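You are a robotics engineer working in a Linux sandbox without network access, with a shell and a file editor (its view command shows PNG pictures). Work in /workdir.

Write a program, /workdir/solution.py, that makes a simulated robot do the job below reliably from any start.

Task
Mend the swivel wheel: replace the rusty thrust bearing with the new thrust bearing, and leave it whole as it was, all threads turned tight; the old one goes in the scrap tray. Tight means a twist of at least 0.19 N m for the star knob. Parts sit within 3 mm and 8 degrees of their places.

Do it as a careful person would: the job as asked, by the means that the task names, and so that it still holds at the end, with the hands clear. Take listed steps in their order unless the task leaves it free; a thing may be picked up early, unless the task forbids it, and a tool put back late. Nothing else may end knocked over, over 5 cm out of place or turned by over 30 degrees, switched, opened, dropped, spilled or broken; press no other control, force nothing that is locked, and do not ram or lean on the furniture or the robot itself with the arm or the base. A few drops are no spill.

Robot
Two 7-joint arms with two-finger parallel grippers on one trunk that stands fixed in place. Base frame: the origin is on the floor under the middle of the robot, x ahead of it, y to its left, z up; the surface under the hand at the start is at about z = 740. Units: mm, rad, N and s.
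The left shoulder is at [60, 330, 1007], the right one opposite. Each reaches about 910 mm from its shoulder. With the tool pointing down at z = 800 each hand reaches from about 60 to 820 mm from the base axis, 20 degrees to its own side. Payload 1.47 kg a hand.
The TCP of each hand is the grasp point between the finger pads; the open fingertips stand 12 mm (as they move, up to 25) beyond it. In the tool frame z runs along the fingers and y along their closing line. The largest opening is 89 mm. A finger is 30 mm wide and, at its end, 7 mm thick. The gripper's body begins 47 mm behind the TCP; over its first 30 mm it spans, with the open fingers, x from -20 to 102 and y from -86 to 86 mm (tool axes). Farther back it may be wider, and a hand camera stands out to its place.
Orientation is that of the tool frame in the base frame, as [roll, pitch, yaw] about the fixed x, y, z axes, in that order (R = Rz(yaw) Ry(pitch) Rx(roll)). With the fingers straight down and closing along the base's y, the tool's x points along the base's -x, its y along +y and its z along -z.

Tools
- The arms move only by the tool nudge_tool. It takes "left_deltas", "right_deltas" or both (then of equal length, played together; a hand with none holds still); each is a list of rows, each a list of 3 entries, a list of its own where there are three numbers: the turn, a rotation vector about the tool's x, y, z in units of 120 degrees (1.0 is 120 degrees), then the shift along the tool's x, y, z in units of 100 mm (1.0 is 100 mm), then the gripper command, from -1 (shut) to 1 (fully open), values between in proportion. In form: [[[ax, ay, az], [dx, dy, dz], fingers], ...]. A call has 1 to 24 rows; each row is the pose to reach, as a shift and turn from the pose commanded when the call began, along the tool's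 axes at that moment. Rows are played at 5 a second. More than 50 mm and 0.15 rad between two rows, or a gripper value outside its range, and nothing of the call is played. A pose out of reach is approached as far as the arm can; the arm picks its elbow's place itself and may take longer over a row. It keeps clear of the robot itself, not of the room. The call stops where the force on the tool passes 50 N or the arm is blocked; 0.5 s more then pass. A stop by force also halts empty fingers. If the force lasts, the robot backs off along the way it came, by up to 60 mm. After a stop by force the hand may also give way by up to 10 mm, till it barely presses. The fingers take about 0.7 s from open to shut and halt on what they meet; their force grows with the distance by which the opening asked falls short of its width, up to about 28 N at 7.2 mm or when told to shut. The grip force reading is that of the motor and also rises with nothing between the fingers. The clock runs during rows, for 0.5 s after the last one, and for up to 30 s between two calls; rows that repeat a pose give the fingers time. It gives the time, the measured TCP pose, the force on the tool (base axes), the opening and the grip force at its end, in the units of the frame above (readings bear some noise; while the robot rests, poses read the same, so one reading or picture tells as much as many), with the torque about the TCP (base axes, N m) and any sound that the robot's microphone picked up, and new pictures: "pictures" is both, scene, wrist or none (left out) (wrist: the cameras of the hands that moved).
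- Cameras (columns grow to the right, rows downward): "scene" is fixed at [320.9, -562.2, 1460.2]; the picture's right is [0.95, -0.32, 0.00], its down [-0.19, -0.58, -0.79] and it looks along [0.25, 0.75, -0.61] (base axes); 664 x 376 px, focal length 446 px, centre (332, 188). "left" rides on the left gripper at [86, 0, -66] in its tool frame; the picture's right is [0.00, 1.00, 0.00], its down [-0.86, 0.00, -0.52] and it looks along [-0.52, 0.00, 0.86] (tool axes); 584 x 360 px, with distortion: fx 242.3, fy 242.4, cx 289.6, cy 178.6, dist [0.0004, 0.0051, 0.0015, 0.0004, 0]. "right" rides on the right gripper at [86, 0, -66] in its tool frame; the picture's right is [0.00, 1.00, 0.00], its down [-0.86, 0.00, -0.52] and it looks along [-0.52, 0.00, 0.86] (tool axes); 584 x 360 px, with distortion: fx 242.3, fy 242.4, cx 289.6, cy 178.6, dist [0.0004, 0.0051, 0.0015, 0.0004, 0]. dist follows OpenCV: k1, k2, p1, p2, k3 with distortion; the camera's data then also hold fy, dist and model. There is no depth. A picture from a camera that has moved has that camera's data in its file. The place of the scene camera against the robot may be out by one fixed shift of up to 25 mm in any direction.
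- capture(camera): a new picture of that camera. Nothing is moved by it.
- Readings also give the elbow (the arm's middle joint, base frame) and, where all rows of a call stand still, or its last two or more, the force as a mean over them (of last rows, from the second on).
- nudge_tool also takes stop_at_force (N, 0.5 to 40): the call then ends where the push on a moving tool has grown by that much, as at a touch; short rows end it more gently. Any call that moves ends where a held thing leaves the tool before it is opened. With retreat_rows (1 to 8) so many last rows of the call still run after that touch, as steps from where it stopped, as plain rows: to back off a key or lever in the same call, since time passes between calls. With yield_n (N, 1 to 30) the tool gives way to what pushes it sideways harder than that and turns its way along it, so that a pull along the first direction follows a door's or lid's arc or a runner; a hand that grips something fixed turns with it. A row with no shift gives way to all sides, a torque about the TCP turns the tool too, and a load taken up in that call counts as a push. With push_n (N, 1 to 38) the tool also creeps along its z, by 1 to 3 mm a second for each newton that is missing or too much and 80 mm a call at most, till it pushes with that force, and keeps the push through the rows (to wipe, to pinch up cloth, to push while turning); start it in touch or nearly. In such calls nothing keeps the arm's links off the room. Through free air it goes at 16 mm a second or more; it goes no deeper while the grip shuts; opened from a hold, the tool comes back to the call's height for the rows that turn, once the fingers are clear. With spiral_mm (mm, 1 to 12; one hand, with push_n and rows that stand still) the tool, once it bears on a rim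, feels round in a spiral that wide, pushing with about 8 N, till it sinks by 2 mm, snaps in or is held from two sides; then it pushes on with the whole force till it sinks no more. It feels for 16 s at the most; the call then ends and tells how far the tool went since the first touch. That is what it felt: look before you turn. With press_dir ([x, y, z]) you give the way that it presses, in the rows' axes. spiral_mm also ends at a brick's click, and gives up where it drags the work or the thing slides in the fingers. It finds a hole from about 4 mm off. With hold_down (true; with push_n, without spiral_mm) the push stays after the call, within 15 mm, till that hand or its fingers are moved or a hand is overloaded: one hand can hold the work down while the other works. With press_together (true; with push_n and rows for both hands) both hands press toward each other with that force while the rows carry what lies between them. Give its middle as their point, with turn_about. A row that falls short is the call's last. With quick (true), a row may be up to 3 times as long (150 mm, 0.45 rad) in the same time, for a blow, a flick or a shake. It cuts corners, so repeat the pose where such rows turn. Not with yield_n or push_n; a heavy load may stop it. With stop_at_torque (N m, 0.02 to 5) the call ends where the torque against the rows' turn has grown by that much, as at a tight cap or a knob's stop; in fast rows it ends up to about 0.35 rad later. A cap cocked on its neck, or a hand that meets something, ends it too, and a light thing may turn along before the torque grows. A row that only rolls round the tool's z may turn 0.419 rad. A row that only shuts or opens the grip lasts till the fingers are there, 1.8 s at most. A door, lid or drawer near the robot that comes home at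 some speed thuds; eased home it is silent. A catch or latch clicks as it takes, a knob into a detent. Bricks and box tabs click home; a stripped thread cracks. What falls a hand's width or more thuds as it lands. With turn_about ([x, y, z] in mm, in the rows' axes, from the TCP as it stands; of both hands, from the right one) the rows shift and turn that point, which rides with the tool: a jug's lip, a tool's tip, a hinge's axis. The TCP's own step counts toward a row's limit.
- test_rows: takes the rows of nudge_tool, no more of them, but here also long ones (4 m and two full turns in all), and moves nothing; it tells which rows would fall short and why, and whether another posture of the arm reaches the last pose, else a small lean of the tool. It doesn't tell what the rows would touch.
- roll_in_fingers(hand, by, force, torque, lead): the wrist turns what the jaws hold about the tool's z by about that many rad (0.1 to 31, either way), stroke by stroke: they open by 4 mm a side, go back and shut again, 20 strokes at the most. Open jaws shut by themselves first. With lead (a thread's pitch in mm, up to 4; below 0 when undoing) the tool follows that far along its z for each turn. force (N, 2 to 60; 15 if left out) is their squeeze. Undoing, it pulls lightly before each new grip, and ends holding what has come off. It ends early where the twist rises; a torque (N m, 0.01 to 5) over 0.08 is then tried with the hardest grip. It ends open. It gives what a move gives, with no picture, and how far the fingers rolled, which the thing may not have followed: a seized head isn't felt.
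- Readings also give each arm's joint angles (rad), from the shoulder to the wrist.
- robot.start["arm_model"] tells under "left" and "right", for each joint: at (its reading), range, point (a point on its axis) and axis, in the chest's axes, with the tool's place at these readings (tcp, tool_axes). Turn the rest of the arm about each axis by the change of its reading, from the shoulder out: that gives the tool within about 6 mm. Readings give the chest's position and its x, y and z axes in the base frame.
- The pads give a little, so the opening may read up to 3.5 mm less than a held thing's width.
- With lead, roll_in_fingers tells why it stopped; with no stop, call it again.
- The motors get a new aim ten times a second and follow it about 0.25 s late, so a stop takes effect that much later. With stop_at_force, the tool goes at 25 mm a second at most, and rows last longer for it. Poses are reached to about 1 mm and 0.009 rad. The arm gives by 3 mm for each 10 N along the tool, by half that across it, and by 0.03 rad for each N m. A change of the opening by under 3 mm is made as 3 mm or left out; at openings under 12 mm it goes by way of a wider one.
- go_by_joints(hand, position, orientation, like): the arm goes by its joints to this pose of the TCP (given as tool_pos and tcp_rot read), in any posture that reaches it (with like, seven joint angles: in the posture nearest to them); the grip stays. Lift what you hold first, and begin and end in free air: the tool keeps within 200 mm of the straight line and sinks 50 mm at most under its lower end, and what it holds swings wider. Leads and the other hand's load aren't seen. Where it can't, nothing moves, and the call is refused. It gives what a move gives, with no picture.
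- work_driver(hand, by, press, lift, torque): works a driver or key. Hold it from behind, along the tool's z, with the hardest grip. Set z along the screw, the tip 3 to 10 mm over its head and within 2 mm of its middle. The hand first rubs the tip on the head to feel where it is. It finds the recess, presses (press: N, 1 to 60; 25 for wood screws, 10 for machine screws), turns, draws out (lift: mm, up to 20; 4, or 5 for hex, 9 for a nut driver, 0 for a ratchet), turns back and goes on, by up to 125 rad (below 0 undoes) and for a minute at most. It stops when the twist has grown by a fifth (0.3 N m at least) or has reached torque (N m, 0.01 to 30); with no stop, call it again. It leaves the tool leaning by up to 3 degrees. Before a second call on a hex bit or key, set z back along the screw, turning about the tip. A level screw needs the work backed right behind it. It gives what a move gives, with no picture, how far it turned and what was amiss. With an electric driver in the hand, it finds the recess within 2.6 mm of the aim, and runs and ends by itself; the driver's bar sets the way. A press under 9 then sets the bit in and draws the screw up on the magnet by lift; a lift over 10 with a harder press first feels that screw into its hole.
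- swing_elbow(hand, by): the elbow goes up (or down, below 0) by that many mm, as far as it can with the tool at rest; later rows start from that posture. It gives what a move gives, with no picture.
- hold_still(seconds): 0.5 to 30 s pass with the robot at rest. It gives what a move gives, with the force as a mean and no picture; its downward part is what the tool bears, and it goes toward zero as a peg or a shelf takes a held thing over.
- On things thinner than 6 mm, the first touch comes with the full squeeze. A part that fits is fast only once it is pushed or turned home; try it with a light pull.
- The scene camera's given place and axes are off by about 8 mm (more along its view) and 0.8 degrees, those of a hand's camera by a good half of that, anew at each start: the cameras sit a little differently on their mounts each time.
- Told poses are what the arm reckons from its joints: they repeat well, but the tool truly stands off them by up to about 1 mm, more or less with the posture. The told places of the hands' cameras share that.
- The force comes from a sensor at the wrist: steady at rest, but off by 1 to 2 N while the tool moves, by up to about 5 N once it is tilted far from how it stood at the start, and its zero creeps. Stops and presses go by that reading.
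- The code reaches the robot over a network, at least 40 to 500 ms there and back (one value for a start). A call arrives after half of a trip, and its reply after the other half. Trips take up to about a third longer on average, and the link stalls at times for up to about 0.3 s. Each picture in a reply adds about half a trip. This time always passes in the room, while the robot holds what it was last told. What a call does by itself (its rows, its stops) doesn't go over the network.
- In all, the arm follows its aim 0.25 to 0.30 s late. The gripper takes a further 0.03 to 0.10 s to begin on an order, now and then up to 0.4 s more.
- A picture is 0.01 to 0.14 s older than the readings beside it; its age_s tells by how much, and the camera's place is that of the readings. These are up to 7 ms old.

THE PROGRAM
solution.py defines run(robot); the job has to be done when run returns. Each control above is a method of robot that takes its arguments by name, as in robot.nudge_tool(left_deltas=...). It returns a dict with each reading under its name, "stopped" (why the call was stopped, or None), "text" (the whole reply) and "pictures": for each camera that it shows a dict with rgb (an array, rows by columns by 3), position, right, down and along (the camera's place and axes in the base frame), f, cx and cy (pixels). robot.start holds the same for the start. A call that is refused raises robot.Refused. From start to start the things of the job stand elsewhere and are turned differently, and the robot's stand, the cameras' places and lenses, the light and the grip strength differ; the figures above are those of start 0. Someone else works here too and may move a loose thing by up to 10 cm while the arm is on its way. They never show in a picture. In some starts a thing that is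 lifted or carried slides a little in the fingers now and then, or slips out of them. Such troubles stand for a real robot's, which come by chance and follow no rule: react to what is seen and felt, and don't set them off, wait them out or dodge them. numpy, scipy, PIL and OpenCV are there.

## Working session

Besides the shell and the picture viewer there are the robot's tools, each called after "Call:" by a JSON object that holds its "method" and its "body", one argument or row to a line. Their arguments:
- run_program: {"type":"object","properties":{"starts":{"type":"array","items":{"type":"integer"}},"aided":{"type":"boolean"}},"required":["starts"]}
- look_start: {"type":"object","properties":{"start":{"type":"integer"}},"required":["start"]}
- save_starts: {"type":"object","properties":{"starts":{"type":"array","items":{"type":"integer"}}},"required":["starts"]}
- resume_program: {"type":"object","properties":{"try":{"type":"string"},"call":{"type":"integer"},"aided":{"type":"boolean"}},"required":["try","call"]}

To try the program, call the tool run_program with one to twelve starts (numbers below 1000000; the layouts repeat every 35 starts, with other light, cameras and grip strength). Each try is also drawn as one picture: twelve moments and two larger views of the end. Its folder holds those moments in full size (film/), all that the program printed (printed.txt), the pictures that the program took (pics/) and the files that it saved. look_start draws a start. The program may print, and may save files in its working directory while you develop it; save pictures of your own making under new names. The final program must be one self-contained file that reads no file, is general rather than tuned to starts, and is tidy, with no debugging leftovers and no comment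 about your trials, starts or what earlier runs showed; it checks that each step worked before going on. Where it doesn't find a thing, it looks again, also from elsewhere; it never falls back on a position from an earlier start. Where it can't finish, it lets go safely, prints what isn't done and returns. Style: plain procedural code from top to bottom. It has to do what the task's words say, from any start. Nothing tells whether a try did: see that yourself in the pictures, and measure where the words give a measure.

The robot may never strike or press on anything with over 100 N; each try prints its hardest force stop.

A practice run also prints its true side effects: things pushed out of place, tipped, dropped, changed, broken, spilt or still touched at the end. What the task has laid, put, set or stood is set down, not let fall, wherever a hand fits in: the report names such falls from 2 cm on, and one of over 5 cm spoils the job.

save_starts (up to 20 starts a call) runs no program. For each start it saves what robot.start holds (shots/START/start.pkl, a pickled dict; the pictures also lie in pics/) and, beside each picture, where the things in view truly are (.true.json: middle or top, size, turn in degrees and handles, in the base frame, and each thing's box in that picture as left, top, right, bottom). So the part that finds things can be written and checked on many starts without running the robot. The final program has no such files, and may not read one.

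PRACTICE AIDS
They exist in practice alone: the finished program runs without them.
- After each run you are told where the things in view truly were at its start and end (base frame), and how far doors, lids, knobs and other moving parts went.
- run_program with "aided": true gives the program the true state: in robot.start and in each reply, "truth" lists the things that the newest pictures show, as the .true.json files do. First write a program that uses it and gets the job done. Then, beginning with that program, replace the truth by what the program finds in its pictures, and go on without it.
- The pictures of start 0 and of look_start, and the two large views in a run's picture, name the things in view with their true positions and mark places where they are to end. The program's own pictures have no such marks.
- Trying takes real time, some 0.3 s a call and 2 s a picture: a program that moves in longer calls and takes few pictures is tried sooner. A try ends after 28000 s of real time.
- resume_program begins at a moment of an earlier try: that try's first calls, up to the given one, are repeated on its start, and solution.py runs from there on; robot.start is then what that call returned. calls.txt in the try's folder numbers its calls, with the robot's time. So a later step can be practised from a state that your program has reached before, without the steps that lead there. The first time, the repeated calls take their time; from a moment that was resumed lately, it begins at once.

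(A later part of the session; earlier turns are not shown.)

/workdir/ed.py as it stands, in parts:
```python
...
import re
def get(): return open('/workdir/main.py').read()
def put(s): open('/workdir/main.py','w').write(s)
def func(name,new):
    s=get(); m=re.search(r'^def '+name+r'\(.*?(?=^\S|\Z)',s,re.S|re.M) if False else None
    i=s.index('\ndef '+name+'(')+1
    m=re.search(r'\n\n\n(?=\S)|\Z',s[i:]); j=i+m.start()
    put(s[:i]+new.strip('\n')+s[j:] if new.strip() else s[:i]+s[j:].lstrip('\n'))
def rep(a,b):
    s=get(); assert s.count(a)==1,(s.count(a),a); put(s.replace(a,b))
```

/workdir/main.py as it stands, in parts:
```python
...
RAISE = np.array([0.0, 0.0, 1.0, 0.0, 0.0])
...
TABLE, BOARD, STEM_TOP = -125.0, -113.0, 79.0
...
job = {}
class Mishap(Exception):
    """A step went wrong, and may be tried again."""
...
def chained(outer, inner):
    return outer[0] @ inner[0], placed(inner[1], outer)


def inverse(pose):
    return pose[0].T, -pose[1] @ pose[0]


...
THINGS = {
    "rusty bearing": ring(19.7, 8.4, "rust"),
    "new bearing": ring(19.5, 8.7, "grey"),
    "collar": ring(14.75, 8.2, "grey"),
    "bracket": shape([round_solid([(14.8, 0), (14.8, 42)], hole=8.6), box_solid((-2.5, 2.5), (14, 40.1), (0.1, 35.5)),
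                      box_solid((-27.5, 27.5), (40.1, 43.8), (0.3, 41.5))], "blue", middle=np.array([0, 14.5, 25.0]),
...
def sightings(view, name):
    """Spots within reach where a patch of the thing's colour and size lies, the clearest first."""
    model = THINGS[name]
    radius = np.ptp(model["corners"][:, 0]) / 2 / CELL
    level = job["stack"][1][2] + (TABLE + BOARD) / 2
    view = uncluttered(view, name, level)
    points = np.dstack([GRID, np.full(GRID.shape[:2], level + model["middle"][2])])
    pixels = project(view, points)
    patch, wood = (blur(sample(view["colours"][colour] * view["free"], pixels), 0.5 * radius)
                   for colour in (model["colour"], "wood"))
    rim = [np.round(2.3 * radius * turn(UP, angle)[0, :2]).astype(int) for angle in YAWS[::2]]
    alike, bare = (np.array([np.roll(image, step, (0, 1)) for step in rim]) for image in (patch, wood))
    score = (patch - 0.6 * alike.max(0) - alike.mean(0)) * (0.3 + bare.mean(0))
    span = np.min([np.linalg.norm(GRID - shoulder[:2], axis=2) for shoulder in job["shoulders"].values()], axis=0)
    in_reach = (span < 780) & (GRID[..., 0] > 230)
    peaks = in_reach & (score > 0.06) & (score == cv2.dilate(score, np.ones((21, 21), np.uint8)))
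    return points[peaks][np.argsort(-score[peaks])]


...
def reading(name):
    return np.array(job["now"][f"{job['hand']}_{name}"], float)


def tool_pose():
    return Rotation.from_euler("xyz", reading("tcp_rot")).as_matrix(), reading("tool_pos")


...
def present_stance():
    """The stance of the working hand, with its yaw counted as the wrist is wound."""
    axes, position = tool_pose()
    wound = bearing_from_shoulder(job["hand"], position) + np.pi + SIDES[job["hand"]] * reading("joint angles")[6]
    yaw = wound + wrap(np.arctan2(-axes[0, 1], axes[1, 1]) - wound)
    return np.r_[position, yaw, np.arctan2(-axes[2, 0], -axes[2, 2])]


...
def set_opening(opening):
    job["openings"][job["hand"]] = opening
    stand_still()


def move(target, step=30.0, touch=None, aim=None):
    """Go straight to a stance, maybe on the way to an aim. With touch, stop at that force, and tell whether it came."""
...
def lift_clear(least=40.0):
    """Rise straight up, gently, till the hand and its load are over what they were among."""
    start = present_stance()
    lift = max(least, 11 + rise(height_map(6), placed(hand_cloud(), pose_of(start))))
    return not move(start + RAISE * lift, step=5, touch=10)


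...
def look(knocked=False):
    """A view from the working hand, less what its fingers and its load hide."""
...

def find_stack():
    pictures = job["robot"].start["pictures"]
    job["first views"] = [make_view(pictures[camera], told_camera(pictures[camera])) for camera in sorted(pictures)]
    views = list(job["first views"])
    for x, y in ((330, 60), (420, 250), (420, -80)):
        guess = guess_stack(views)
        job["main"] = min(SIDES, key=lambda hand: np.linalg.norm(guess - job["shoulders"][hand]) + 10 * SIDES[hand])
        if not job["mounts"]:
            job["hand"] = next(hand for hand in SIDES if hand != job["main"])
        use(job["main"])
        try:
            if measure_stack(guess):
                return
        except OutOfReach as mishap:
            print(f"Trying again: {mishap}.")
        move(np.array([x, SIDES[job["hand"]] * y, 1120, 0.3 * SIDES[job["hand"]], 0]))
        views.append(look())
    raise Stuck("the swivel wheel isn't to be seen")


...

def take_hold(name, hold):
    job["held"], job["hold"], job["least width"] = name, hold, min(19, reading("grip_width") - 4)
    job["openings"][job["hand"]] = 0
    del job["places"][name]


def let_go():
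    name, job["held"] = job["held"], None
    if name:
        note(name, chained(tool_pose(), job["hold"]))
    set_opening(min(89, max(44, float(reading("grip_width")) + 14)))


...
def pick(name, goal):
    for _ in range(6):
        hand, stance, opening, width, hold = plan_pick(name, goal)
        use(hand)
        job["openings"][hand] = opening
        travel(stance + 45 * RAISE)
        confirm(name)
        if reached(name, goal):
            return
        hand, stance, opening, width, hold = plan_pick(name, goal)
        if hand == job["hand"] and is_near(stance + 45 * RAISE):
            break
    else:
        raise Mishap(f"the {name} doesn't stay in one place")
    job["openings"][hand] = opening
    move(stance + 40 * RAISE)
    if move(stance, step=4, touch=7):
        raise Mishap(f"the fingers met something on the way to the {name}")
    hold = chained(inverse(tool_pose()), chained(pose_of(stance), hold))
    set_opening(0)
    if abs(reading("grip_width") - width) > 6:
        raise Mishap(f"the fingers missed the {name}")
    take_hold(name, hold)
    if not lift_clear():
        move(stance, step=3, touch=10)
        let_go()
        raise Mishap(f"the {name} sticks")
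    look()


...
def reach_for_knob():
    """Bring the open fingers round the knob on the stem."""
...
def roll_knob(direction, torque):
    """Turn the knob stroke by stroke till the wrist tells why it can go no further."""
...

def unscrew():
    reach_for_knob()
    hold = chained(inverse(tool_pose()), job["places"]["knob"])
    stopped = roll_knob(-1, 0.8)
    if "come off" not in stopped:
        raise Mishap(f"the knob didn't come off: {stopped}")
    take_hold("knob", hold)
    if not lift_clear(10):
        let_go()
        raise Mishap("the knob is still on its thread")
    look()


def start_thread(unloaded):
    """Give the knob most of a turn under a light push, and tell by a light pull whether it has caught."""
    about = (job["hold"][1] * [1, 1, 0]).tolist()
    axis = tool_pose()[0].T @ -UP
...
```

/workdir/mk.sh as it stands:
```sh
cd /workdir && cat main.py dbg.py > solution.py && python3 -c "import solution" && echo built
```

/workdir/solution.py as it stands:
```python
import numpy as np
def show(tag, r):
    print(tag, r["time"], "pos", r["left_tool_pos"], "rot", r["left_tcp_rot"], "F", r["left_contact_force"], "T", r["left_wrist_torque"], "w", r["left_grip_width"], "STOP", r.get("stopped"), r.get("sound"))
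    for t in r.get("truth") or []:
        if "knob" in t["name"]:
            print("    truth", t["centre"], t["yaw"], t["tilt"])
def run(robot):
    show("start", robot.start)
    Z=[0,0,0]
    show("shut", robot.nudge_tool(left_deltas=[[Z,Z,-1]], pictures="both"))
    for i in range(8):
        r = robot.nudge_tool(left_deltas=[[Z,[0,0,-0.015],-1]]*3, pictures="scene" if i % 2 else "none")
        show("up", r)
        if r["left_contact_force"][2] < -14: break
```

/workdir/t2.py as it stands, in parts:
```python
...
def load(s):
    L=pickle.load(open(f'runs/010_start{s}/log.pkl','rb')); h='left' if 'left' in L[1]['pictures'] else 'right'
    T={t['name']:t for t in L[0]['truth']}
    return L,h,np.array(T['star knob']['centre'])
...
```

```bash
cd /workdir && cat > /tmp/e9.py <<'EOF'
import sys; sys.path.insert(0, "/workdir")
from ed import *
func("unscrew", '''def unscrew():
    """Undo the knob and lift it off; at the top of its thread it may turn no further, and then needs a light pull."""
    reach_for_knob()
    hold = chained(inverse(tool_pose()), job["places"]["knob"])
    stopped = roll_knob(-1, 0.8)
    if "come off" not in stopped:
        if chained(tool_pose(), hold)[1][2] < job["stack"][1][2] + STEM_TOP - 3:
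            raise Mishap(f"the knob didn't come off: {stopped}")
        move(np.r_[job["stack"][1][:2], present_stance()[2:4], 0])
        grasp("knob", np.ptp(THINGS["knob"]["corners"][:, 1]))
    take_hold("knob", hold)
    if not lift_clear(10):
        let_go()
        raise Mishap("the knob is still on its thread")
    look()
''')
rep('''    set_opening(0)
    if abs(reading("grip_width") - width) > 6:
        raise Mishap(f"the fingers missed the {name}")
    take_hold(name, hold)
''', '''    grasp(name, width)
    take_hold(name, hold)
''')
rep('''def take_hold(name, hold):''', '''def grasp(name, width):
    set_opening(0)
    if abs(reading("grip_width") - width) > 6:
        raise Mishap(f"the fingers missed the {name}")


def take_hold(name, hold):''')
EOF
cat ed.py; python3 /tmp/e9.py; diff main_v8.py main.py; awk 'length>120' main.py; python3 -c "
import main, numpy as np
print(np.ptp(main.THINGS['knob']['corners'][:,1]))"; grep -h "come off" runs/023_*/log.txt | grep -v TEXT | grep -o " w [0-9.]*" | tr '\n' ' '; bash mk.sh
```

```text
"""edit helper: replace whole top-level functions in main.py"""
import re
def get(): return open('/workdir/main.py').read()
def put(s): open('/workdir/main.py','w').write(s)
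def func(name,new):
    s=get(); m=re.search(r'^def '+name+r'\(.*?(?=^\S|\Z)',s,re.S|re.M) if False else None
    i=s.index('\ndef '+name+'(')+1
    m=re.search(r'\n\n\n(?=\S)|\Z',s[i:]); j=i+m.start()
    put(s[:i]+new.strip('\n')+s[j:] if new.strip() else s[:i]+s[j:].lstrip('\n'))
def rep(a,b):
    s=get(); assert s.count(a)==1,(s.count(a),a); put(s.replace(a,b))
1114a1115,1120
> def grasp(name, width):
>     set_opening(0)
>     if abs(reading("grip_width") - width) > 6:
>         raise Mishap(f"the fingers missed the {name}")
> 
> 
1154,1156c1160
<     set_opening(0)
<     if abs(reading("grip_width") - width) > 6:
<         raise Mishap(f"the fingers missed the {name}")
---
>     grasp(name, width)
1193a1198
>     """Undo the knob and lift it off; at the top of its thread it may turn no further, and then needs a light pull."""
1198c1203,1206
<         raise Mishap(f"the knob didn't come off: {stopped}")
---
>         if chained(tool_pose(), hold)[1][2] < job["stack"][1][2] + STEM_TOP - 3:
>             raise Mishap(f"the knob didn't come off: {stopped}")
>         move(np.r_[job["stack"][1][:2], present_stance()[2:4], 0])
>         grasp("knob", np.ptp(THINGS["knob"]["corners"][:, 1]))
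46.9290756091842
 w 45.5  w 44.8  w 45.2  w 45.5  w 45.5  w 45.9  w 45.6  w 45.6  w 43.5  w 44.4  w 44.0  w 45.1 # notes
built
```

```bash
cd /workdir; cat > probe374.py <<'EOF'
import numpy as np
def show(tag, r):
    print(tag, r["left_tool_pos"], "F", r["left_contact_force"], "w", r["left_grip_width"], r.get("stopped"), [(t["name"][:12], t["centre"][2]) for t in r.get("truth") or [] if "knob" in t["name"] or "fork" in t["name"]])
def run(robot):
    show("start", robot.start)
    Z=[0,0,0]
    show("shut", robot.nudge_tool(left_deltas=[[Z,Z,-1]], pictures="both"))
    for i in range(10):
        r = robot.nudge_tool(left_deltas=[[Z,[0,0,-0.01],-1]]*3, pictures="scene" if i % 2 else "none")
        show("up", r)
        if r["left_contact_force"][2] < -16: break
EOF
cp probe374.py solution.py
```

```text
(no output)
```

Call:
{"method": "resume_program", "body": {
  "try": "026_start374",
  "call": 43,
  "aided": true
}}

```text
start 374: the program ran to its end; ended at 175 s after 11 calls; force stops 0; side effects: ca knob is still touched; picture: runs/029_start374/film.png
truly, at the start (base frame, mm): new thrust bearing middle [551.0, 193.0, 758.0], turned 15.0 degrees; swivel bracket middle [625.0, 65.0, 898.0], turned -90.0 degrees; height collar middle [625.0, 50.0, 925.0], turned -90.0 degrees; star knob middle [625.0, 50.0, 945.0], turned -90.0 degrees; rusty thrust bearing middle [625.0, 50.0, 871.0], turned -90.0 degrees; scrap top [625.0, -175.0, 756.0], turned -90.0 degrees; swivel wheel fork middle [625.0, 18.0, 848.0], turned -90.0 degrees
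truly, at the end (base frame, mm): new thrust bearing middle [551.0, 193.0, 758.0], turned 15.0 degrees; swivel bracket middle [625.0, 64.0, 904.0], turned -90.0 degrees; height collar middle [625.0, 50.0, 931.0], turned -90.0 degrees; star knob middle [625.0, 50.0, 956.0], turned 80.0 degrees; rusty thrust bearing middle [625.0, 50.0, 877.0], turned -90.0 degrees; scrap top [625.0, -175.0, 756.0], turned -90.0 degrees; swivel wheel fork middle [625.0, 18.0, 854.0], turned -90.0 degrees; swivel wheel kit board middle [665.0, 50.0, 800.0], turned -90.0 degrees; scrap tray middle [625.0, -175.0, 766.0], turned -90.0 degrees; swivel wheel leaflet middle [966.0, 49.0, 873.0], turned -88.0 degrees
start [625.1, 50.1, 973.6] F [0.2, -0.3, -0.5] w 64.0 None [('star knob', 949.0), ('swivel wheel', 848.0)]
shut [624.8, 49.6, 973.8] F [-0.1, -0.4, 0.0] w 45.2 None [('star knob', 949.0), ('swivel wheel', 848.0)]
up [624.8, 49.6, 973.8] F [0.1, -0.6, -2.1] w 45.2 None [('star knob', 949.0), ('swivel wheel', 848.0)]
up [624.9, 49.6, 974.2] F [0.1, -0.9, -5.4] w 45.2 None [('star knob', 949.0), ('swivel wheel', 848.0)]
up [625.0, 49.4, 974.2] F [0.1, -1.0, -8.6] w 45.2 None [('star knob', 949.0), ('swivel wheel', 848.0)]
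up [625.1, 49.4, 974.4] F [0.4, -1.9, -10.7] w 45.2 None [('star knob', 950.0), ('swivel wheel', 848.0)]
up [625.2, 49.5, 974.4] F [0.3, -2.0, -11.2] w 45.2 None [('star knob', 950.0), ('swivel wheel', 848.0)]
up [625.2, 49.8, 975.6] F [0.3, -1.5, -11.3] w 45.2 None [('star knob', 951.0), ('swivel wheel', 849.0)]
up [625.2, 49.5, 976.9] F [0.3, -1.1, -12.8] w 45.2 None [('star knob', 952.0), ('swivel wheel', 851.0)]
up [625.4, 49.2, 978.8] F [-0.1, -1.3, -12.6] w 45.2 None [('star knob', 954.0), ('swivel wheel', 852.0)]
up [625.3, 49.7, 978.9] F [-0.2, -2.0, -13.8] w 45.2 None [('star knob', 954.0), ('swivel wheel', 853.0)]
up [625.3, 49.4, 980.4] F [-0.2, -1.9, -13.5] w 45.2 None [('star knob', 956.0), ('swivel wheel', 854.0)]
```

```bash
cd /workdir && python3 - <<'EOF'
from ed import *
rep('''    if not lift_clear(10):
        let_go()
        raise Mishap("the knob is still on its thread")''', '''    if move(present_stance() + 5 * RAISE, step=1, touch=8) or not lift_clear(10):
        let_go()
        raise Mishap("the knob is still on its thread")''')
EOF
cp main.py main_v9.py; bash mk.sh; sed -n '/^def unscrew/,/^def start_thread/p' main.py
```

```text
built
def unscrew():
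    """Undo the knob and lift it off; at the top of its thread it may turn no further, and then needs a light pull."""
    reach_for_knob()
    hold = chained(inverse(tool_pose()), job["places"]["knob"])
    stopped = roll_knob(-1, 0.8)
    if "come off" not in stopped:
        if chained(tool_pose(), hold)[1][2] < job["stack"][1][2] + STEM_TOP - 3:
            raise Mishap(f"the knob didn't come off: {stopped}")
        move(np.r_[job["stack"][1][:2], present_stance()[2:4], 0])
        grasp("knob", np.ptp(THINGS["knob"]["corners"][:, 1]))
    take_hold("knob", hold)
    if move(present_stance() + 5 * RAISE, step=1, touch=8) or not lift_clear(10):
        let_go()
        raise Mishap("the knob is still on its thread")
    look()


def start_thread(unloaded):
```

Call:
{"method": "run_program", "body": {
  "starts": [374,409,444],
  "aided": true
}}

```text
start 374: the program ran to its end; ended at 828 s after 242 calls; force stops 0; side effects: none; picture: runs/030_start374/film.png
truly, at the start (base frame, mm): new thrust bearing middle [551.0, 193.0, 758.0], turned 15.0 degrees; swivel bracket middle [625.0, 65.0, 898.0], turned -90.0 degrees; height collar middle [625.0, 50.0, 925.0], turned -90.0 degrees; star knob middle [625.0, 50.0, 945.0], turned -90.0 degrees; rusty thrust bearing middle [625.0, 50.0, 871.0], turned -90.0 degrees; scrap top [625.0, -175.0, 756.0], turned -90.0 degrees; swivel wheel fork middle [625.0, 18.0, 848.0], turned -90.0 degrees
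truly, at the end (base frame, mm): new thrust bearing middle [625.0, 50.0, 871.0], turned 15.0 degrees; swivel bracket middle [625.0, 64.0, 898.0], turned -91.0 degrees; height collar middle [625.0, 50.0, 925.0], turned -93.0 degrees; star knob middle [625.0, 50.0, 945.0], turned 145.0 degrees; rusty thrust bearing middle [623.0, -177.0, 762.0], turned -120.0 degrees; scrap top [625.0, -175.0, 756.0], turned -90.0 degrees
The new bearing is in, the knob is tight, and the rusty bearing is in the tray.

start 409: the program ran to its end; ended at 707 s after 229 calls; force stops 0; side effects: none; picture: runs/030_start409/film.png
truly, at the start (base frame, mm): new thrust bearing middle [551.0, 193.0, 758.0], turned 15.0 degrees; swivel bracket middle [625.0, 65.0, 898.0], turned -90.0 degrees; height collar middle [625.0, 50.0, 925.0], turned -90.0 degrees; star knob middle [625.0, 50.0, 945.0], turned -90.0 degrees; rusty thrust bearing middle [625.0, 50.0, 871.0], turned -90.0 degrees; scrap top [625.0, -175.0, 756.0], turned -90.0 degrees; swivel wheel fork middle [625.0, 18.0, 848.0], turned -90.0 degrees
truly, at the end (base frame, mm): new thrust bearing middle [625.0, 50.0, 871.0], turned 15.0 degrees; swivel bracket middle [625.0, 64.0, 898.0], turned -91.0 degrees; height collar middle [625.0, 50.0, 925.0], turned -103.0 degrees; star knob middle [625.0, 50.0, 945.0], turned 145.0 degrees; rusty thrust bearing middle [622.0, -177.0, 762.0], turned -120.0 degrees; scrap top [625.0, -175.0, 756.0], turned -90.0 degrees
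The new bearing is in, the knob is tight, and the rusty bearing is in the tray.

start 444: the program ran to its end; ended at 741 s after 227 calls; force stops 0; side effects: none; picture: runs/030_start444/film.png
truly, at the start (base frame, mm): new thrust bearing middle [551.0, 193.0, 758.0], turned 15.0 degrees; swivel bracket middle [625.0, 65.0, 898.0], turned -90.0 degrees; height collar middle [625.0, 50.0, 925.0], turned -90.0 degrees; star knob middle [625.0, 50.0, 945.0], turned -90.0 degrees; rusty thrust bearing middle [625.0, 50.0, 871.0], turned -90.0 degrees; scrap top [625.0, -175.0, 756.0], turned -90.0 degrees
truly, at the end (base frame, mm): new thrust bearing middle [625.0, 50.0, 871.0], turned 19.0 degrees; swivel bracket middle [626.0, 64.0, 898.0], turned -92.0 degrees; height collar middle [625.0, 50.0, 925.0], turned -85.0 degrees; star knob middle [625.0, 50.0, 945.0], turned 131.0 degrees; rusty thrust bearing middle [623.0, -177.0, 762.0], turned -120.0 degrees; scrap top [625.0, -175.0, 756.0], turned -90.0 degrees
The new bearing is in, the knob is tight, and the rusty bearing is in the tray.
```

```bash
cd /workdir && for s in 374 409 444; do echo == $s; awk '/unscrew/{f=1} f{print} /put \(/{if(f)exit}' runs/030_start$s/log.txt | grep -v TEXT | cut -c1-260 | sed 's/ q \[[^]]*\]//' | tail -14; grep -n "feels_tight" -B4 runs/030_start$s/log.txt | tail -5 | cut -c1-200 | sed 's/ q \[[^]]*\]//'; done
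```

```text
== 374
 40   79.9     . l  5  [595.8 108.3 983.2 y152 l-0.00] w 63.6 F [ 0.3 -0.1  0.2] Tz -0.01  
 41   81.5     . l  3  [625.9 49.8 993.2 y154 l0.00] w 63.6 F [0.4 0.  0.7] Tz 0.01  
 42   83.9     . l  7 {'stop_at_force': 7} [625.1 49.3 968.4 y153 l0.00] w 63.6 F [-0.1 -0.2  0.2] Tz 0.00  
 43   85.1     . l  1  [624.5 50.2 968.9 y153 l-0.01] w 63.6 F [ 0.1 -0.3 -0.1] Tz -0.01  
 44  154.3     . l roll_in_fingers 0 {'hand': 'left', 'by': -31, 'force': 25, 'torque': 0.8, 'lead': -1.75} [624.7 49.5 972.9 y324 l-0.01] w 66.8 F [ 0.  -0.3 -0.1] Tz -0.01  
 45  155.9     . l  1  [625.1 49.9 973.3 y324 l-0.00] w 64.0 F [0.6 0.1 0. ] Tz -0.01  
 46  218.1     . l roll_in_fingers 0 {'hand': 'left', 'by': -31, 'force': 25, 'torque': 0.8, 'lead': -1.75} [624.5 50.0 977.4 y324 l0.01] w 66.8 F [ 0.  -0.3 -0.6] Tz 0.00  
 47  219.5     . l  1  [624.9 49.8 977.8 y324 l-0.00] w 64.0 F [0.4 0.2 0. ] Tz 0.00  
 48  279.4     . l roll_in_fingers 0 {'hand': 'left', 'by': -31, 'force': 25, 'torque': 0.8, 'lead': -1.75} [625.1 49.3 986.8 y314 l0.01] w 45.2 F [ 0.  -0.4 -1. ] Tz 0.00 STOP it has come off its thread and is still held 
 49  281.5     . l  6 {'stop_at_force': 8} [625.0 49.6 991.5 y314 l0.01] w 45.2 F [-0.3  0.  -1.1] Tz 0.01  
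 50  283.1     . l  3 {'stop_at_force': 10} [624.9 49.3 1001.2 y314 l0.01] w 45.2 F [ 0.1 -0.2 -0.9] Tz 0.01  
 51  284.2     . l  1 {'pictures': 'wrist'} [624.9 49.2 1001.6 y314 l0.01] w 45.2 F [ 0.3 -0.2 -0.4] Tz 0.01  
 51  284.2     = measure_hold knob [0.93, 0.88, 0.55] mid [-0.2 -0.  18.5] up 0.00 at [624.9  47.6 977. ] tilt 0 ERR [ 0.9 -2.4  1. ] ttilt 1 (0.8s)
 51  284.2   put ('knob', 'table')
371-236  815.0     . l  1  [625.2 49.4 972.0 y154 l0.00] w 45.2 F [ 0.2 -0.3 -0.4] Tz 0.01  
372-237  816.5     . l  3  [625.3 49.4 971.9 y153 l0.00] w 45.2 F [-0.2 -0.8 -0.4] Tz 0.16  
373-238  818.0     . l  3  [625.3 49.4 971.9 y152 l0.00] w 45.2 F [-0.3 -0.8  0.3] Tz 0.36  
374-239  819.4     . l  1  [625.4 49.4 971.9 y152 l0.00] w 64.0 F [ 0.  -0.4  0.6] Tz 0.02  
375:239  819.4   = feels_tight True (0.0s)
== 409
 41   62.3     . l  10  [579.8 133.6 981.7 y234 l0.00] w 63.7 F [ 0.1 -0.1 -0.3] Tz 0.00  
 42   65.3     . l  12  [625.0 50.5 992.1 y154 l0.00] w 63.7 F [-0.2 -0.2 -0.3] Tz 0.00  
 43   67.3     . l  7 {'stop_at_force': 7} [624.3 51.3 967.0 y154 l0.00] w 63.7 F [ 0.1 -0.3  0. ] Tz 0.00  
 44   68.1     . l  1  [623.8 50.1 966.8 y154 l-0.01] w 63.7 F [ 0.4 -0.4 -0.1] Tz 0.00  
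 45  137.9     . l roll_in_fingers 0 {'hand': 'left', 'by': -31, 'force': 25, 'torque': 0.8, 'lead': -1.75} [624.7 50.3 971.5 y324 l-0.00] w 66.8 F [ 0.2 -0.3 -0.1] Tz 0.01  
 46  138.7     . l  1  [624.7 50.3 971.5 y324 l-0.00] w 63.7 F [ 0.1 -0.4 -0.2] Tz 0.01  
 47  201.6     . l roll_in_fingers 0 {'hand': 'left', 'by': -31, 'force': 25, 'torque': 0.8, 'lead': -1.75} [624.8 50.7 975.8 y314 l-0.01] w 66.5 F [ 0.2 -0.4  0.4] Tz -0.01  
 48  202.9     . l  1  [624.1 50.6 975.6 y314 l0.00] w 63.7 F [ 0.1 -0.3 -0.2] Tz -0.01  
 49  263.1     . l roll_in_fingers 0 {'hand': 'left', 'by': -31, 'force': 25, 'torque': 0.8, 'lead': -1.75} [624.6 49.8 983.3 y314 l-0.01] w 44.8 F [ 0.4 -0.3 -0.6] Tz 0.00 STOP it has come off its thread and is still held 
 50  264.9     . l  6 {'stop_at_force': 8} [624.8 50.1 988.8 y314 l-0.01] w 44.8 F [ 0.7 -0.4 -0.6] Tz -0.01  
 51  266.1     . l  3 {'stop_at_force': 10} [624.6 49.9 998.1 y314 l-0.01] w 44.8 F [ 0.2 -0.5 -0.9] Tz -0.01  
 52  266.9     . l  1 {'pictures': 'wrist'} [624.6 49.8 998.0 y314 l-0.01] w 44.8 F [ 0.4 -0.8 -0.8] Tz -0.01  
 52  266.9     = measure_hold knob [0.82, 0.91, 0.8] mid [ 0.2 -0.1 16.4] up 0.00 at [623.9  48.8 975.5] tilt 1 ERR [-1.1 -1.2  0.5] ttilt 1 (0.9s)
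 52  266.9   put ('knob', 'table')
350-223  697.2     . l  1  [623.9 50.6 970.2 y154 l-0.00] w 45.1 F [ 0.2 -1.  -0.3] Tz -0.02  
351-224  698.4     . l  3  [623.8 50.4 970.2 y153 l-0.00] w 45.1 F [-0.2 -1.2 -0.1] Tz 0.13  
352-225  699.6     . l  3  [623.9 50.4 970.2 y152 l-0.00] w 45.1 F [-0.1 -1.2  0.1] Tz 0.32  
353-226  700.6     . l  1  [623.9 50.4 970.2 y151 l-0.00] w 64.0 F [ 0.3 -0.6  0.1] Tz -0.01  
354:226  700.6   = feels_tight True (0.0s)
== 444
 39   69.1     . l  5  [596.2 108.7 982.0 y152 l0.00] w 64.0 F [ 0.1 -0.2 -0.4] Tz 0.00  
 40   70.4     . l  3  [624.7 49.3 994.4 y154 l0.00] w 64.0 F [-0.1  0.3  0.1] Tz -0.01  
 41   72.5     . l  7 {'stop_at_force': 7} [624.6 49.0 967.6 y154 l-0.00] w 64.0 F [-0.1 -0.2  0.1] Tz 0.00  
 42   73.4     . l  1  [624.7 48.8 967.9 y154 l-0.01] w 64.0 F [-0.4 -0.3 -0.1] Tz 0.00  
 43  143.3     . l roll_in_fingers 0 {'hand': 'left', 'by': -31, 'force': 25, 'torque': 0.8, 'lead': -1.75} [624.0 49.4 973.7 y314 l-0.00] w 66.8 F [ 0.  -0.5  0.3] Tz 0.00  
 44  144.8     . l  1  [624.8 48.5 973.5 y313 l-0.00] w 64.0 F [ 0.1 -0.3  0.2] Tz 0.00  
 45  207.9     . l roll_in_fingers 0 {'hand': 'left', 'by': -31, 'force': 25, 'torque': 0.8, 'lead': -1.75} [624.5 49.7 977.0 y313 l-0.01] w 66.8 F [-0.1 -0.3  0.5] Tz 0.01  
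 46  209.3     . l  1  [625.0 49.2 976.7 y313 l-0.00] w 64.0 F [ 0.  -0.5  0.4] Tz 0.00  
 47  269.6     . l roll_in_fingers 0 {'hand': 'left', 'by': -31, 'force': 25, 'torque': 0.8, 'lead': -1.75} [624.0 49.5 985.7 y313 l0.00] w 44.7 F [ 0.  -0.3 -0.4] Tz 0.00 STOP it has come off its thread and is still held 
 48  271.5     . l  6 {'stop_at_force': 8} [624.2 49.7 990.8 y313 l-0.00] w 44.7 F [-0.1 -0.4 -0.4] Tz 0.00  
 49  272.8     . l  3 {'stop_at_force': 10} [624.1 49.8 1000.6 y313 l0.01] w 44.7 F [ 0.  -0.3 -0.4] Tz 0.00  
 50  273.8     . l  1 {'pictures': 'wrist'} [624.0 49.8 1000.4 y313 l0.01] w 44.7 F [ 0.  -0.5 -0.4] Tz 0.00  
 50  273.8     = measure_hold knob [0.84, 0.87, 0.91] mid [-0.1 -0.1 16.7] up -0.00 at [623.8  48.4 977.5] tilt 0 ERR [-1.2 -1.6  1.5] ttilt 1 (0.8s)
 50  273.8   put ('knob', 'table')
348-221  730.4     . l  1  [624.9 49.4 970.6 y154 l-0.01] w 46.0 F [-0.3  0.  -0.4] Tz 0.01  
349-222  731.7     . l  3  [624.9 49.2 970.6 y153 l-0.01] w 46.0 F [-0.6 -0.8 -0.6] Tz 0.26  
350-223  733.0     . l  3  [625.0 49.2 970.6 y152 l-0.01] w 46.0 F [-0.8 -0.9 -0.6] Tz 0.35  
351-224  734.1     . l  1  [625.0 49.2 970.6 y151 l-0.01] w 63.6 F [-0.6 -0.3 -0.7] Tz 0.00  
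352:224  734.1   = feels_tight True (0.0s)
```

```bash
cd /workdir && python3 - <<'EOF'
import pickle, base64, numpy as np
recs = pickle.load(open("runs/030_start374/rec.pkl","rb"))
r = [x for x in recs if x["f"]=="measure_hold"][0]
j = r["job"]
print({k:(list(v) if isinstance(v,dict) else type(v)) for k,v in j.items()})
def plain(v):
    if isinstance(v, np.ndarray): return "np.array(%r)" % v.tolist()
    if isinstance(v, dict): return "{" + ", ".join("%r: %s" % (k, plain(x)) for k, x in v.items()) + "}"
    if isinstance(v, tuple): return "(" + "".join(plain(x) + ", " for x in v) + ")"
    if isinstance(v, list): return "[" + ", ".join(plain(x) for x in v) + "]"
    if isinstance(v, np.generic): return repr(v.item())
    return repr(v)
keep = {k: j[k] for k in ("mounts","stack","places","traces","main","hand","shoulders")}
open("res374.py","w").write('''

def find_stack():
    job.update(%s)
    job["openings"]["left"] = 64
    job["first views"] = []
    lift_clear(24)
''' % plain(keep))
EOF
sed 's/    chest = np.array(start\["chest axes"\]).*/    chest = (np.eye(3), np.zeros(3))/; s/    shoulders = {hand: placed.*/    shoulders = {}/' main.py > /tmp/m.py; cat /tmp/m.py res374.py dbg.py > solution.py; python3 -c "import solution"
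```

```text
{'shoulders': ['left', 'right'], 'hand': <class 'str'>, 'mounts': ['left'], 'openings': ['left', 'right'], 'held': <class 'str'>, 'fallen': <class 'bool'>, 'stack': <class 'tuple'>, 'places': ['rusty bearing', 'bracket', 'collar', 'tray', 'new bearing'], 'traces': ['rusty bearing', 'bracket', 'collar', 'knob', 'tray', 'new bearing'], 'taken spots': <class 'list'>, 'missed stances': <class 'list'>, 'main': <class 'str'>, 'hold': <class 'tuple'>, 'least width': <class 'int'>, 'now': ['stopped', 'time', 'left_tool_pos', 'left_tcp_rot', 'left_contact_force', 'left_mean force', 'left_wrist_torque', 'left_grip_width', 'left_gripper_force', 'left_joint angles', 'left_elbow', 'right_tool_pos', 'right_tcp_rot', 'right_contact_force', 'right_mean force', 'right_wrist_torque', 'right_grip_width', 'right_gripper_force', 'right_joint angles', 'right_elbow', "left joints allow a turn about the tool's z of", 'chest position', 'chest axes', 'truth']}
```

Call:
{"method": "resume_program", "body": {
  "try": "026_start374",
  "call": 47,
  "aided": true
}}

```text
start 374: the program ran to its end; ended at 831 s after 191 calls; force stops 0; side effects: none; picture: runs/031_start374/film.png
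truly, at the start (base frame, mm): new thrust bearing middle [551.0, 193.0, 758.0], turned 15.0 degrees; swivel bracket middle [625.0, 65.0, 898.0], turned -90.0 degrees; height collar middle [625.0, 50.0, 925.0], turned -90.0 degrees; star knob middle [625.0, 50.0, 945.0], turned -90.0 degrees; rusty thrust bearing middle [625.0, 50.0, 871.0], turned -90.0 degrees; scrap top [625.0, -175.0, 756.0], turned -90.0 degrees; swivel wheel fork middle [625.0, 18.0, 848.0], turned -90.0 degrees
truly, at the end (base frame, mm): new thrust bearing middle [625.0, 50.0, 871.0], turned 15.0 degrees; swivel bracket middle [625.0, 64.0, 898.0], turned -90.0 degrees; height collar middle [625.0, 50.0, 925.0], turned -90.0 degrees; star knob middle [625.0, 50.0, 945.0], turned -177.0 degrees; rusty thrust bearing middle [623.0, -177.0, 762.0], turned -119.0 degrees; scrap top [625.0, -175.0, 756.0], turned -90.0 degrees
The new bearing is in, the knob is tight, and the rusty bearing is in the tray.
```

```bash
cd /workdir && head -32 runs/031_start374/log.txt | cut -c1-280 | sed 's/ q \[[^]]*\]//'
```

```text
  1  284.9 . l  5 {'stop_at_force': 10} [624.8 49.6 1006.4 y314 l0.00] w 63.6 F [-0.3  0.  -0.8] Tz 0.00  
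  1  284.9 transfer ('knob', 'table')
  1  284.9   find ('knob',)
  2  287.0     . l  3  [626.0 54.3 1036.2 y300 l-0.01] w 63.6 F [-0.4  0.3 -0.4] Tz 0.01  
  3  288.2     . l  1 {'pictures': 'wrist'} [626.1 54.4 1036.5 y300 l-0.01] w 63.6 F [-0.3  0.  -0.3] Tz 0.00  
  3  288.2     = note knob at [625.   48.1 957.3] tilt 0 ERR [-0.  -1.9  1.3] ttilt 0 [0.23, 0.36, 0.77] (0.0s)
  3  288.2     = accept knob True x1 share 0.77 col 0.80  (0.0s)
  3  288.2   unscrew 
  4  290.1     . l  2  [625.0 50.0 1003.1 y300 l0.00] w 63.6 F [ 0.1 -0.1 -0.5] Tz 0.01  
  5  292.2     . l  6 {'stop_at_force': 7} [625.5 49.6 979.1 y300 l0.00] w 63.6 F [ 0.9  0.  -0.1] Tz 0.01  
  6  293.3     . l  1  [625.5 49.5 979.5 y300 l0.00] w 63.6 F [ 0.3  0.1 -0.4] Tz 0.00  
  7  315.5     . l roll_in_fingers 0 {'hand': 'left', 'by': -31, 'force': 25, 'torque': 0.8, 'lead': -1.75} [624.7 50.0 980.2 y146 l-0.00] w 68.0 F [-0.3 -0.4 -0.4] Tz 0.00 STOP the twist at the wrist rose to the torque asked for 
  7  315.5       TEXT fingers rolled: -0.175 | strokes: 2 | stopped: the twist at the wrist rose to the torque asked for
  8  317.2     . l  1  [624.7 50.0 980.2 y146 l-0.00] w 64.0 F [-0.3 -0.6 -0.5] Tz 0.01  
  9  319.1     . l  1  [624.7 50.0 980.4 y146 l-0.00] w 45.2 F [ 0.2 -0.6 -0.2] Tz 0.00  
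 10  321.2     . l  6 {'stop_at_force': 8} [625.1 49.7 985.6 y146 l-0.00] w 45.2 F [ 0.  -0.3 -0.7] Tz 0.00  
 11  322.8     . l  3 {'stop_at_force': 10} [624.9 49.9 995.2 y146 l-0.00] w 45.2 F [-0.3 -0.1 -0.8] Tz 0.00  
 12  323.9     . l  1 {'pictures': 'wrist'} [625.0 50.0 995.3 y146 l-0.00] w 45.2 F [-0.5 -0.2 -1. ] Tz 0.00  
 12  323.9     = measure_hold knob [0.78, 0.76, 0.79] mid [ 0.   0.2 16.7] up 0.00 at [624.5  48.8 972.5] tilt 0 ERR [-0.5 -1.2  2.5] ttilt 0 (0.8s)
 12  323.9   put ('knob', 'table')
 13  326.9     . l  2  [592.8 48.2 992.4 y146 l0.00] w 45.2 F [-0.5 -0.5 -0.7] Tz 0.01  
 14  329.4     . l  8  [440.3 39.9 822.6 y150 l-0.01] w 44.4 F [ 0.  -0.5 -1. ] Tz 0.00  
 15  330.6     . l  1 {'pictures': 'wrist'} [440.6 39.9 822.5 y150 l-0.01] w 44.4 F [-0.1 -0.5 -1.1] Tz 0.01  
 15  330.6     = measure_hold knob [0.9, 0.97, 0.59] mid [-0.   0.2 16.8] up 0.00 at [440.7  38.3 799.6] tilt 0 ERR [ 0.7 -1.7  1.6] ttilt 0 (0.9s)
 16  333.4     . l  1  [439.8 40.3 817.2 y150 l0.00] w 44.4 F [-0.2 -0.1 -0.8] Tz 0.02  
 17  335.8     . l  7 {'stop_at_force': 4} [440.1 40.0 785.6 y150 l-0.00] w 44.4 F [-0.5 -0.6 -0.4] Tz 0.02  
 18  338.4     . l  10 {'stop_at_force': 3} [440.8 40.1 777.8 y150 l-0.00] w 44.4 F [-0.5  0.   0.5] Tz 0.02 STOP stopped in row 8 (left hand): the force on the tool changed by as much as was asked; the commanded pose now lies on the row's line, 
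 18  338.4     let_go 
 18  338.4       = note knob at [440.9  38.6 754.9] tilt 0 ERR [ 0.9 -1.4  1.9] ttilt 0 [] (0.0s)
 19  339.7       . l  1  [440.8 40.1 777.8 y150 l-0.00] w 58.4 F [-0.3  0.1  0.2] Tz 0.01  
 20  342.7     . l  10 {'stop_at_force': 10} [440.6 40.3 823.0 y150 l-0.00] w 58.4 F [ 0.3 -0.1 -0.7] Tz 0.01  
 21  343.8     . l  1 {'pictures': 'wrist'} [440.7 40.2 822.7 y150 l-0.00] w 58.4 F [ 0.3 -0.4 -0.5] Tz 0.01  
```

```bash
cd /workdir && cp main.py solution.py && cmp solution.py main_v9.py && python3 -c "import solution"; python3 -m pyflakes solution.py 2>&1 | head
```

```text
python3.13: No module named pyflakes
```

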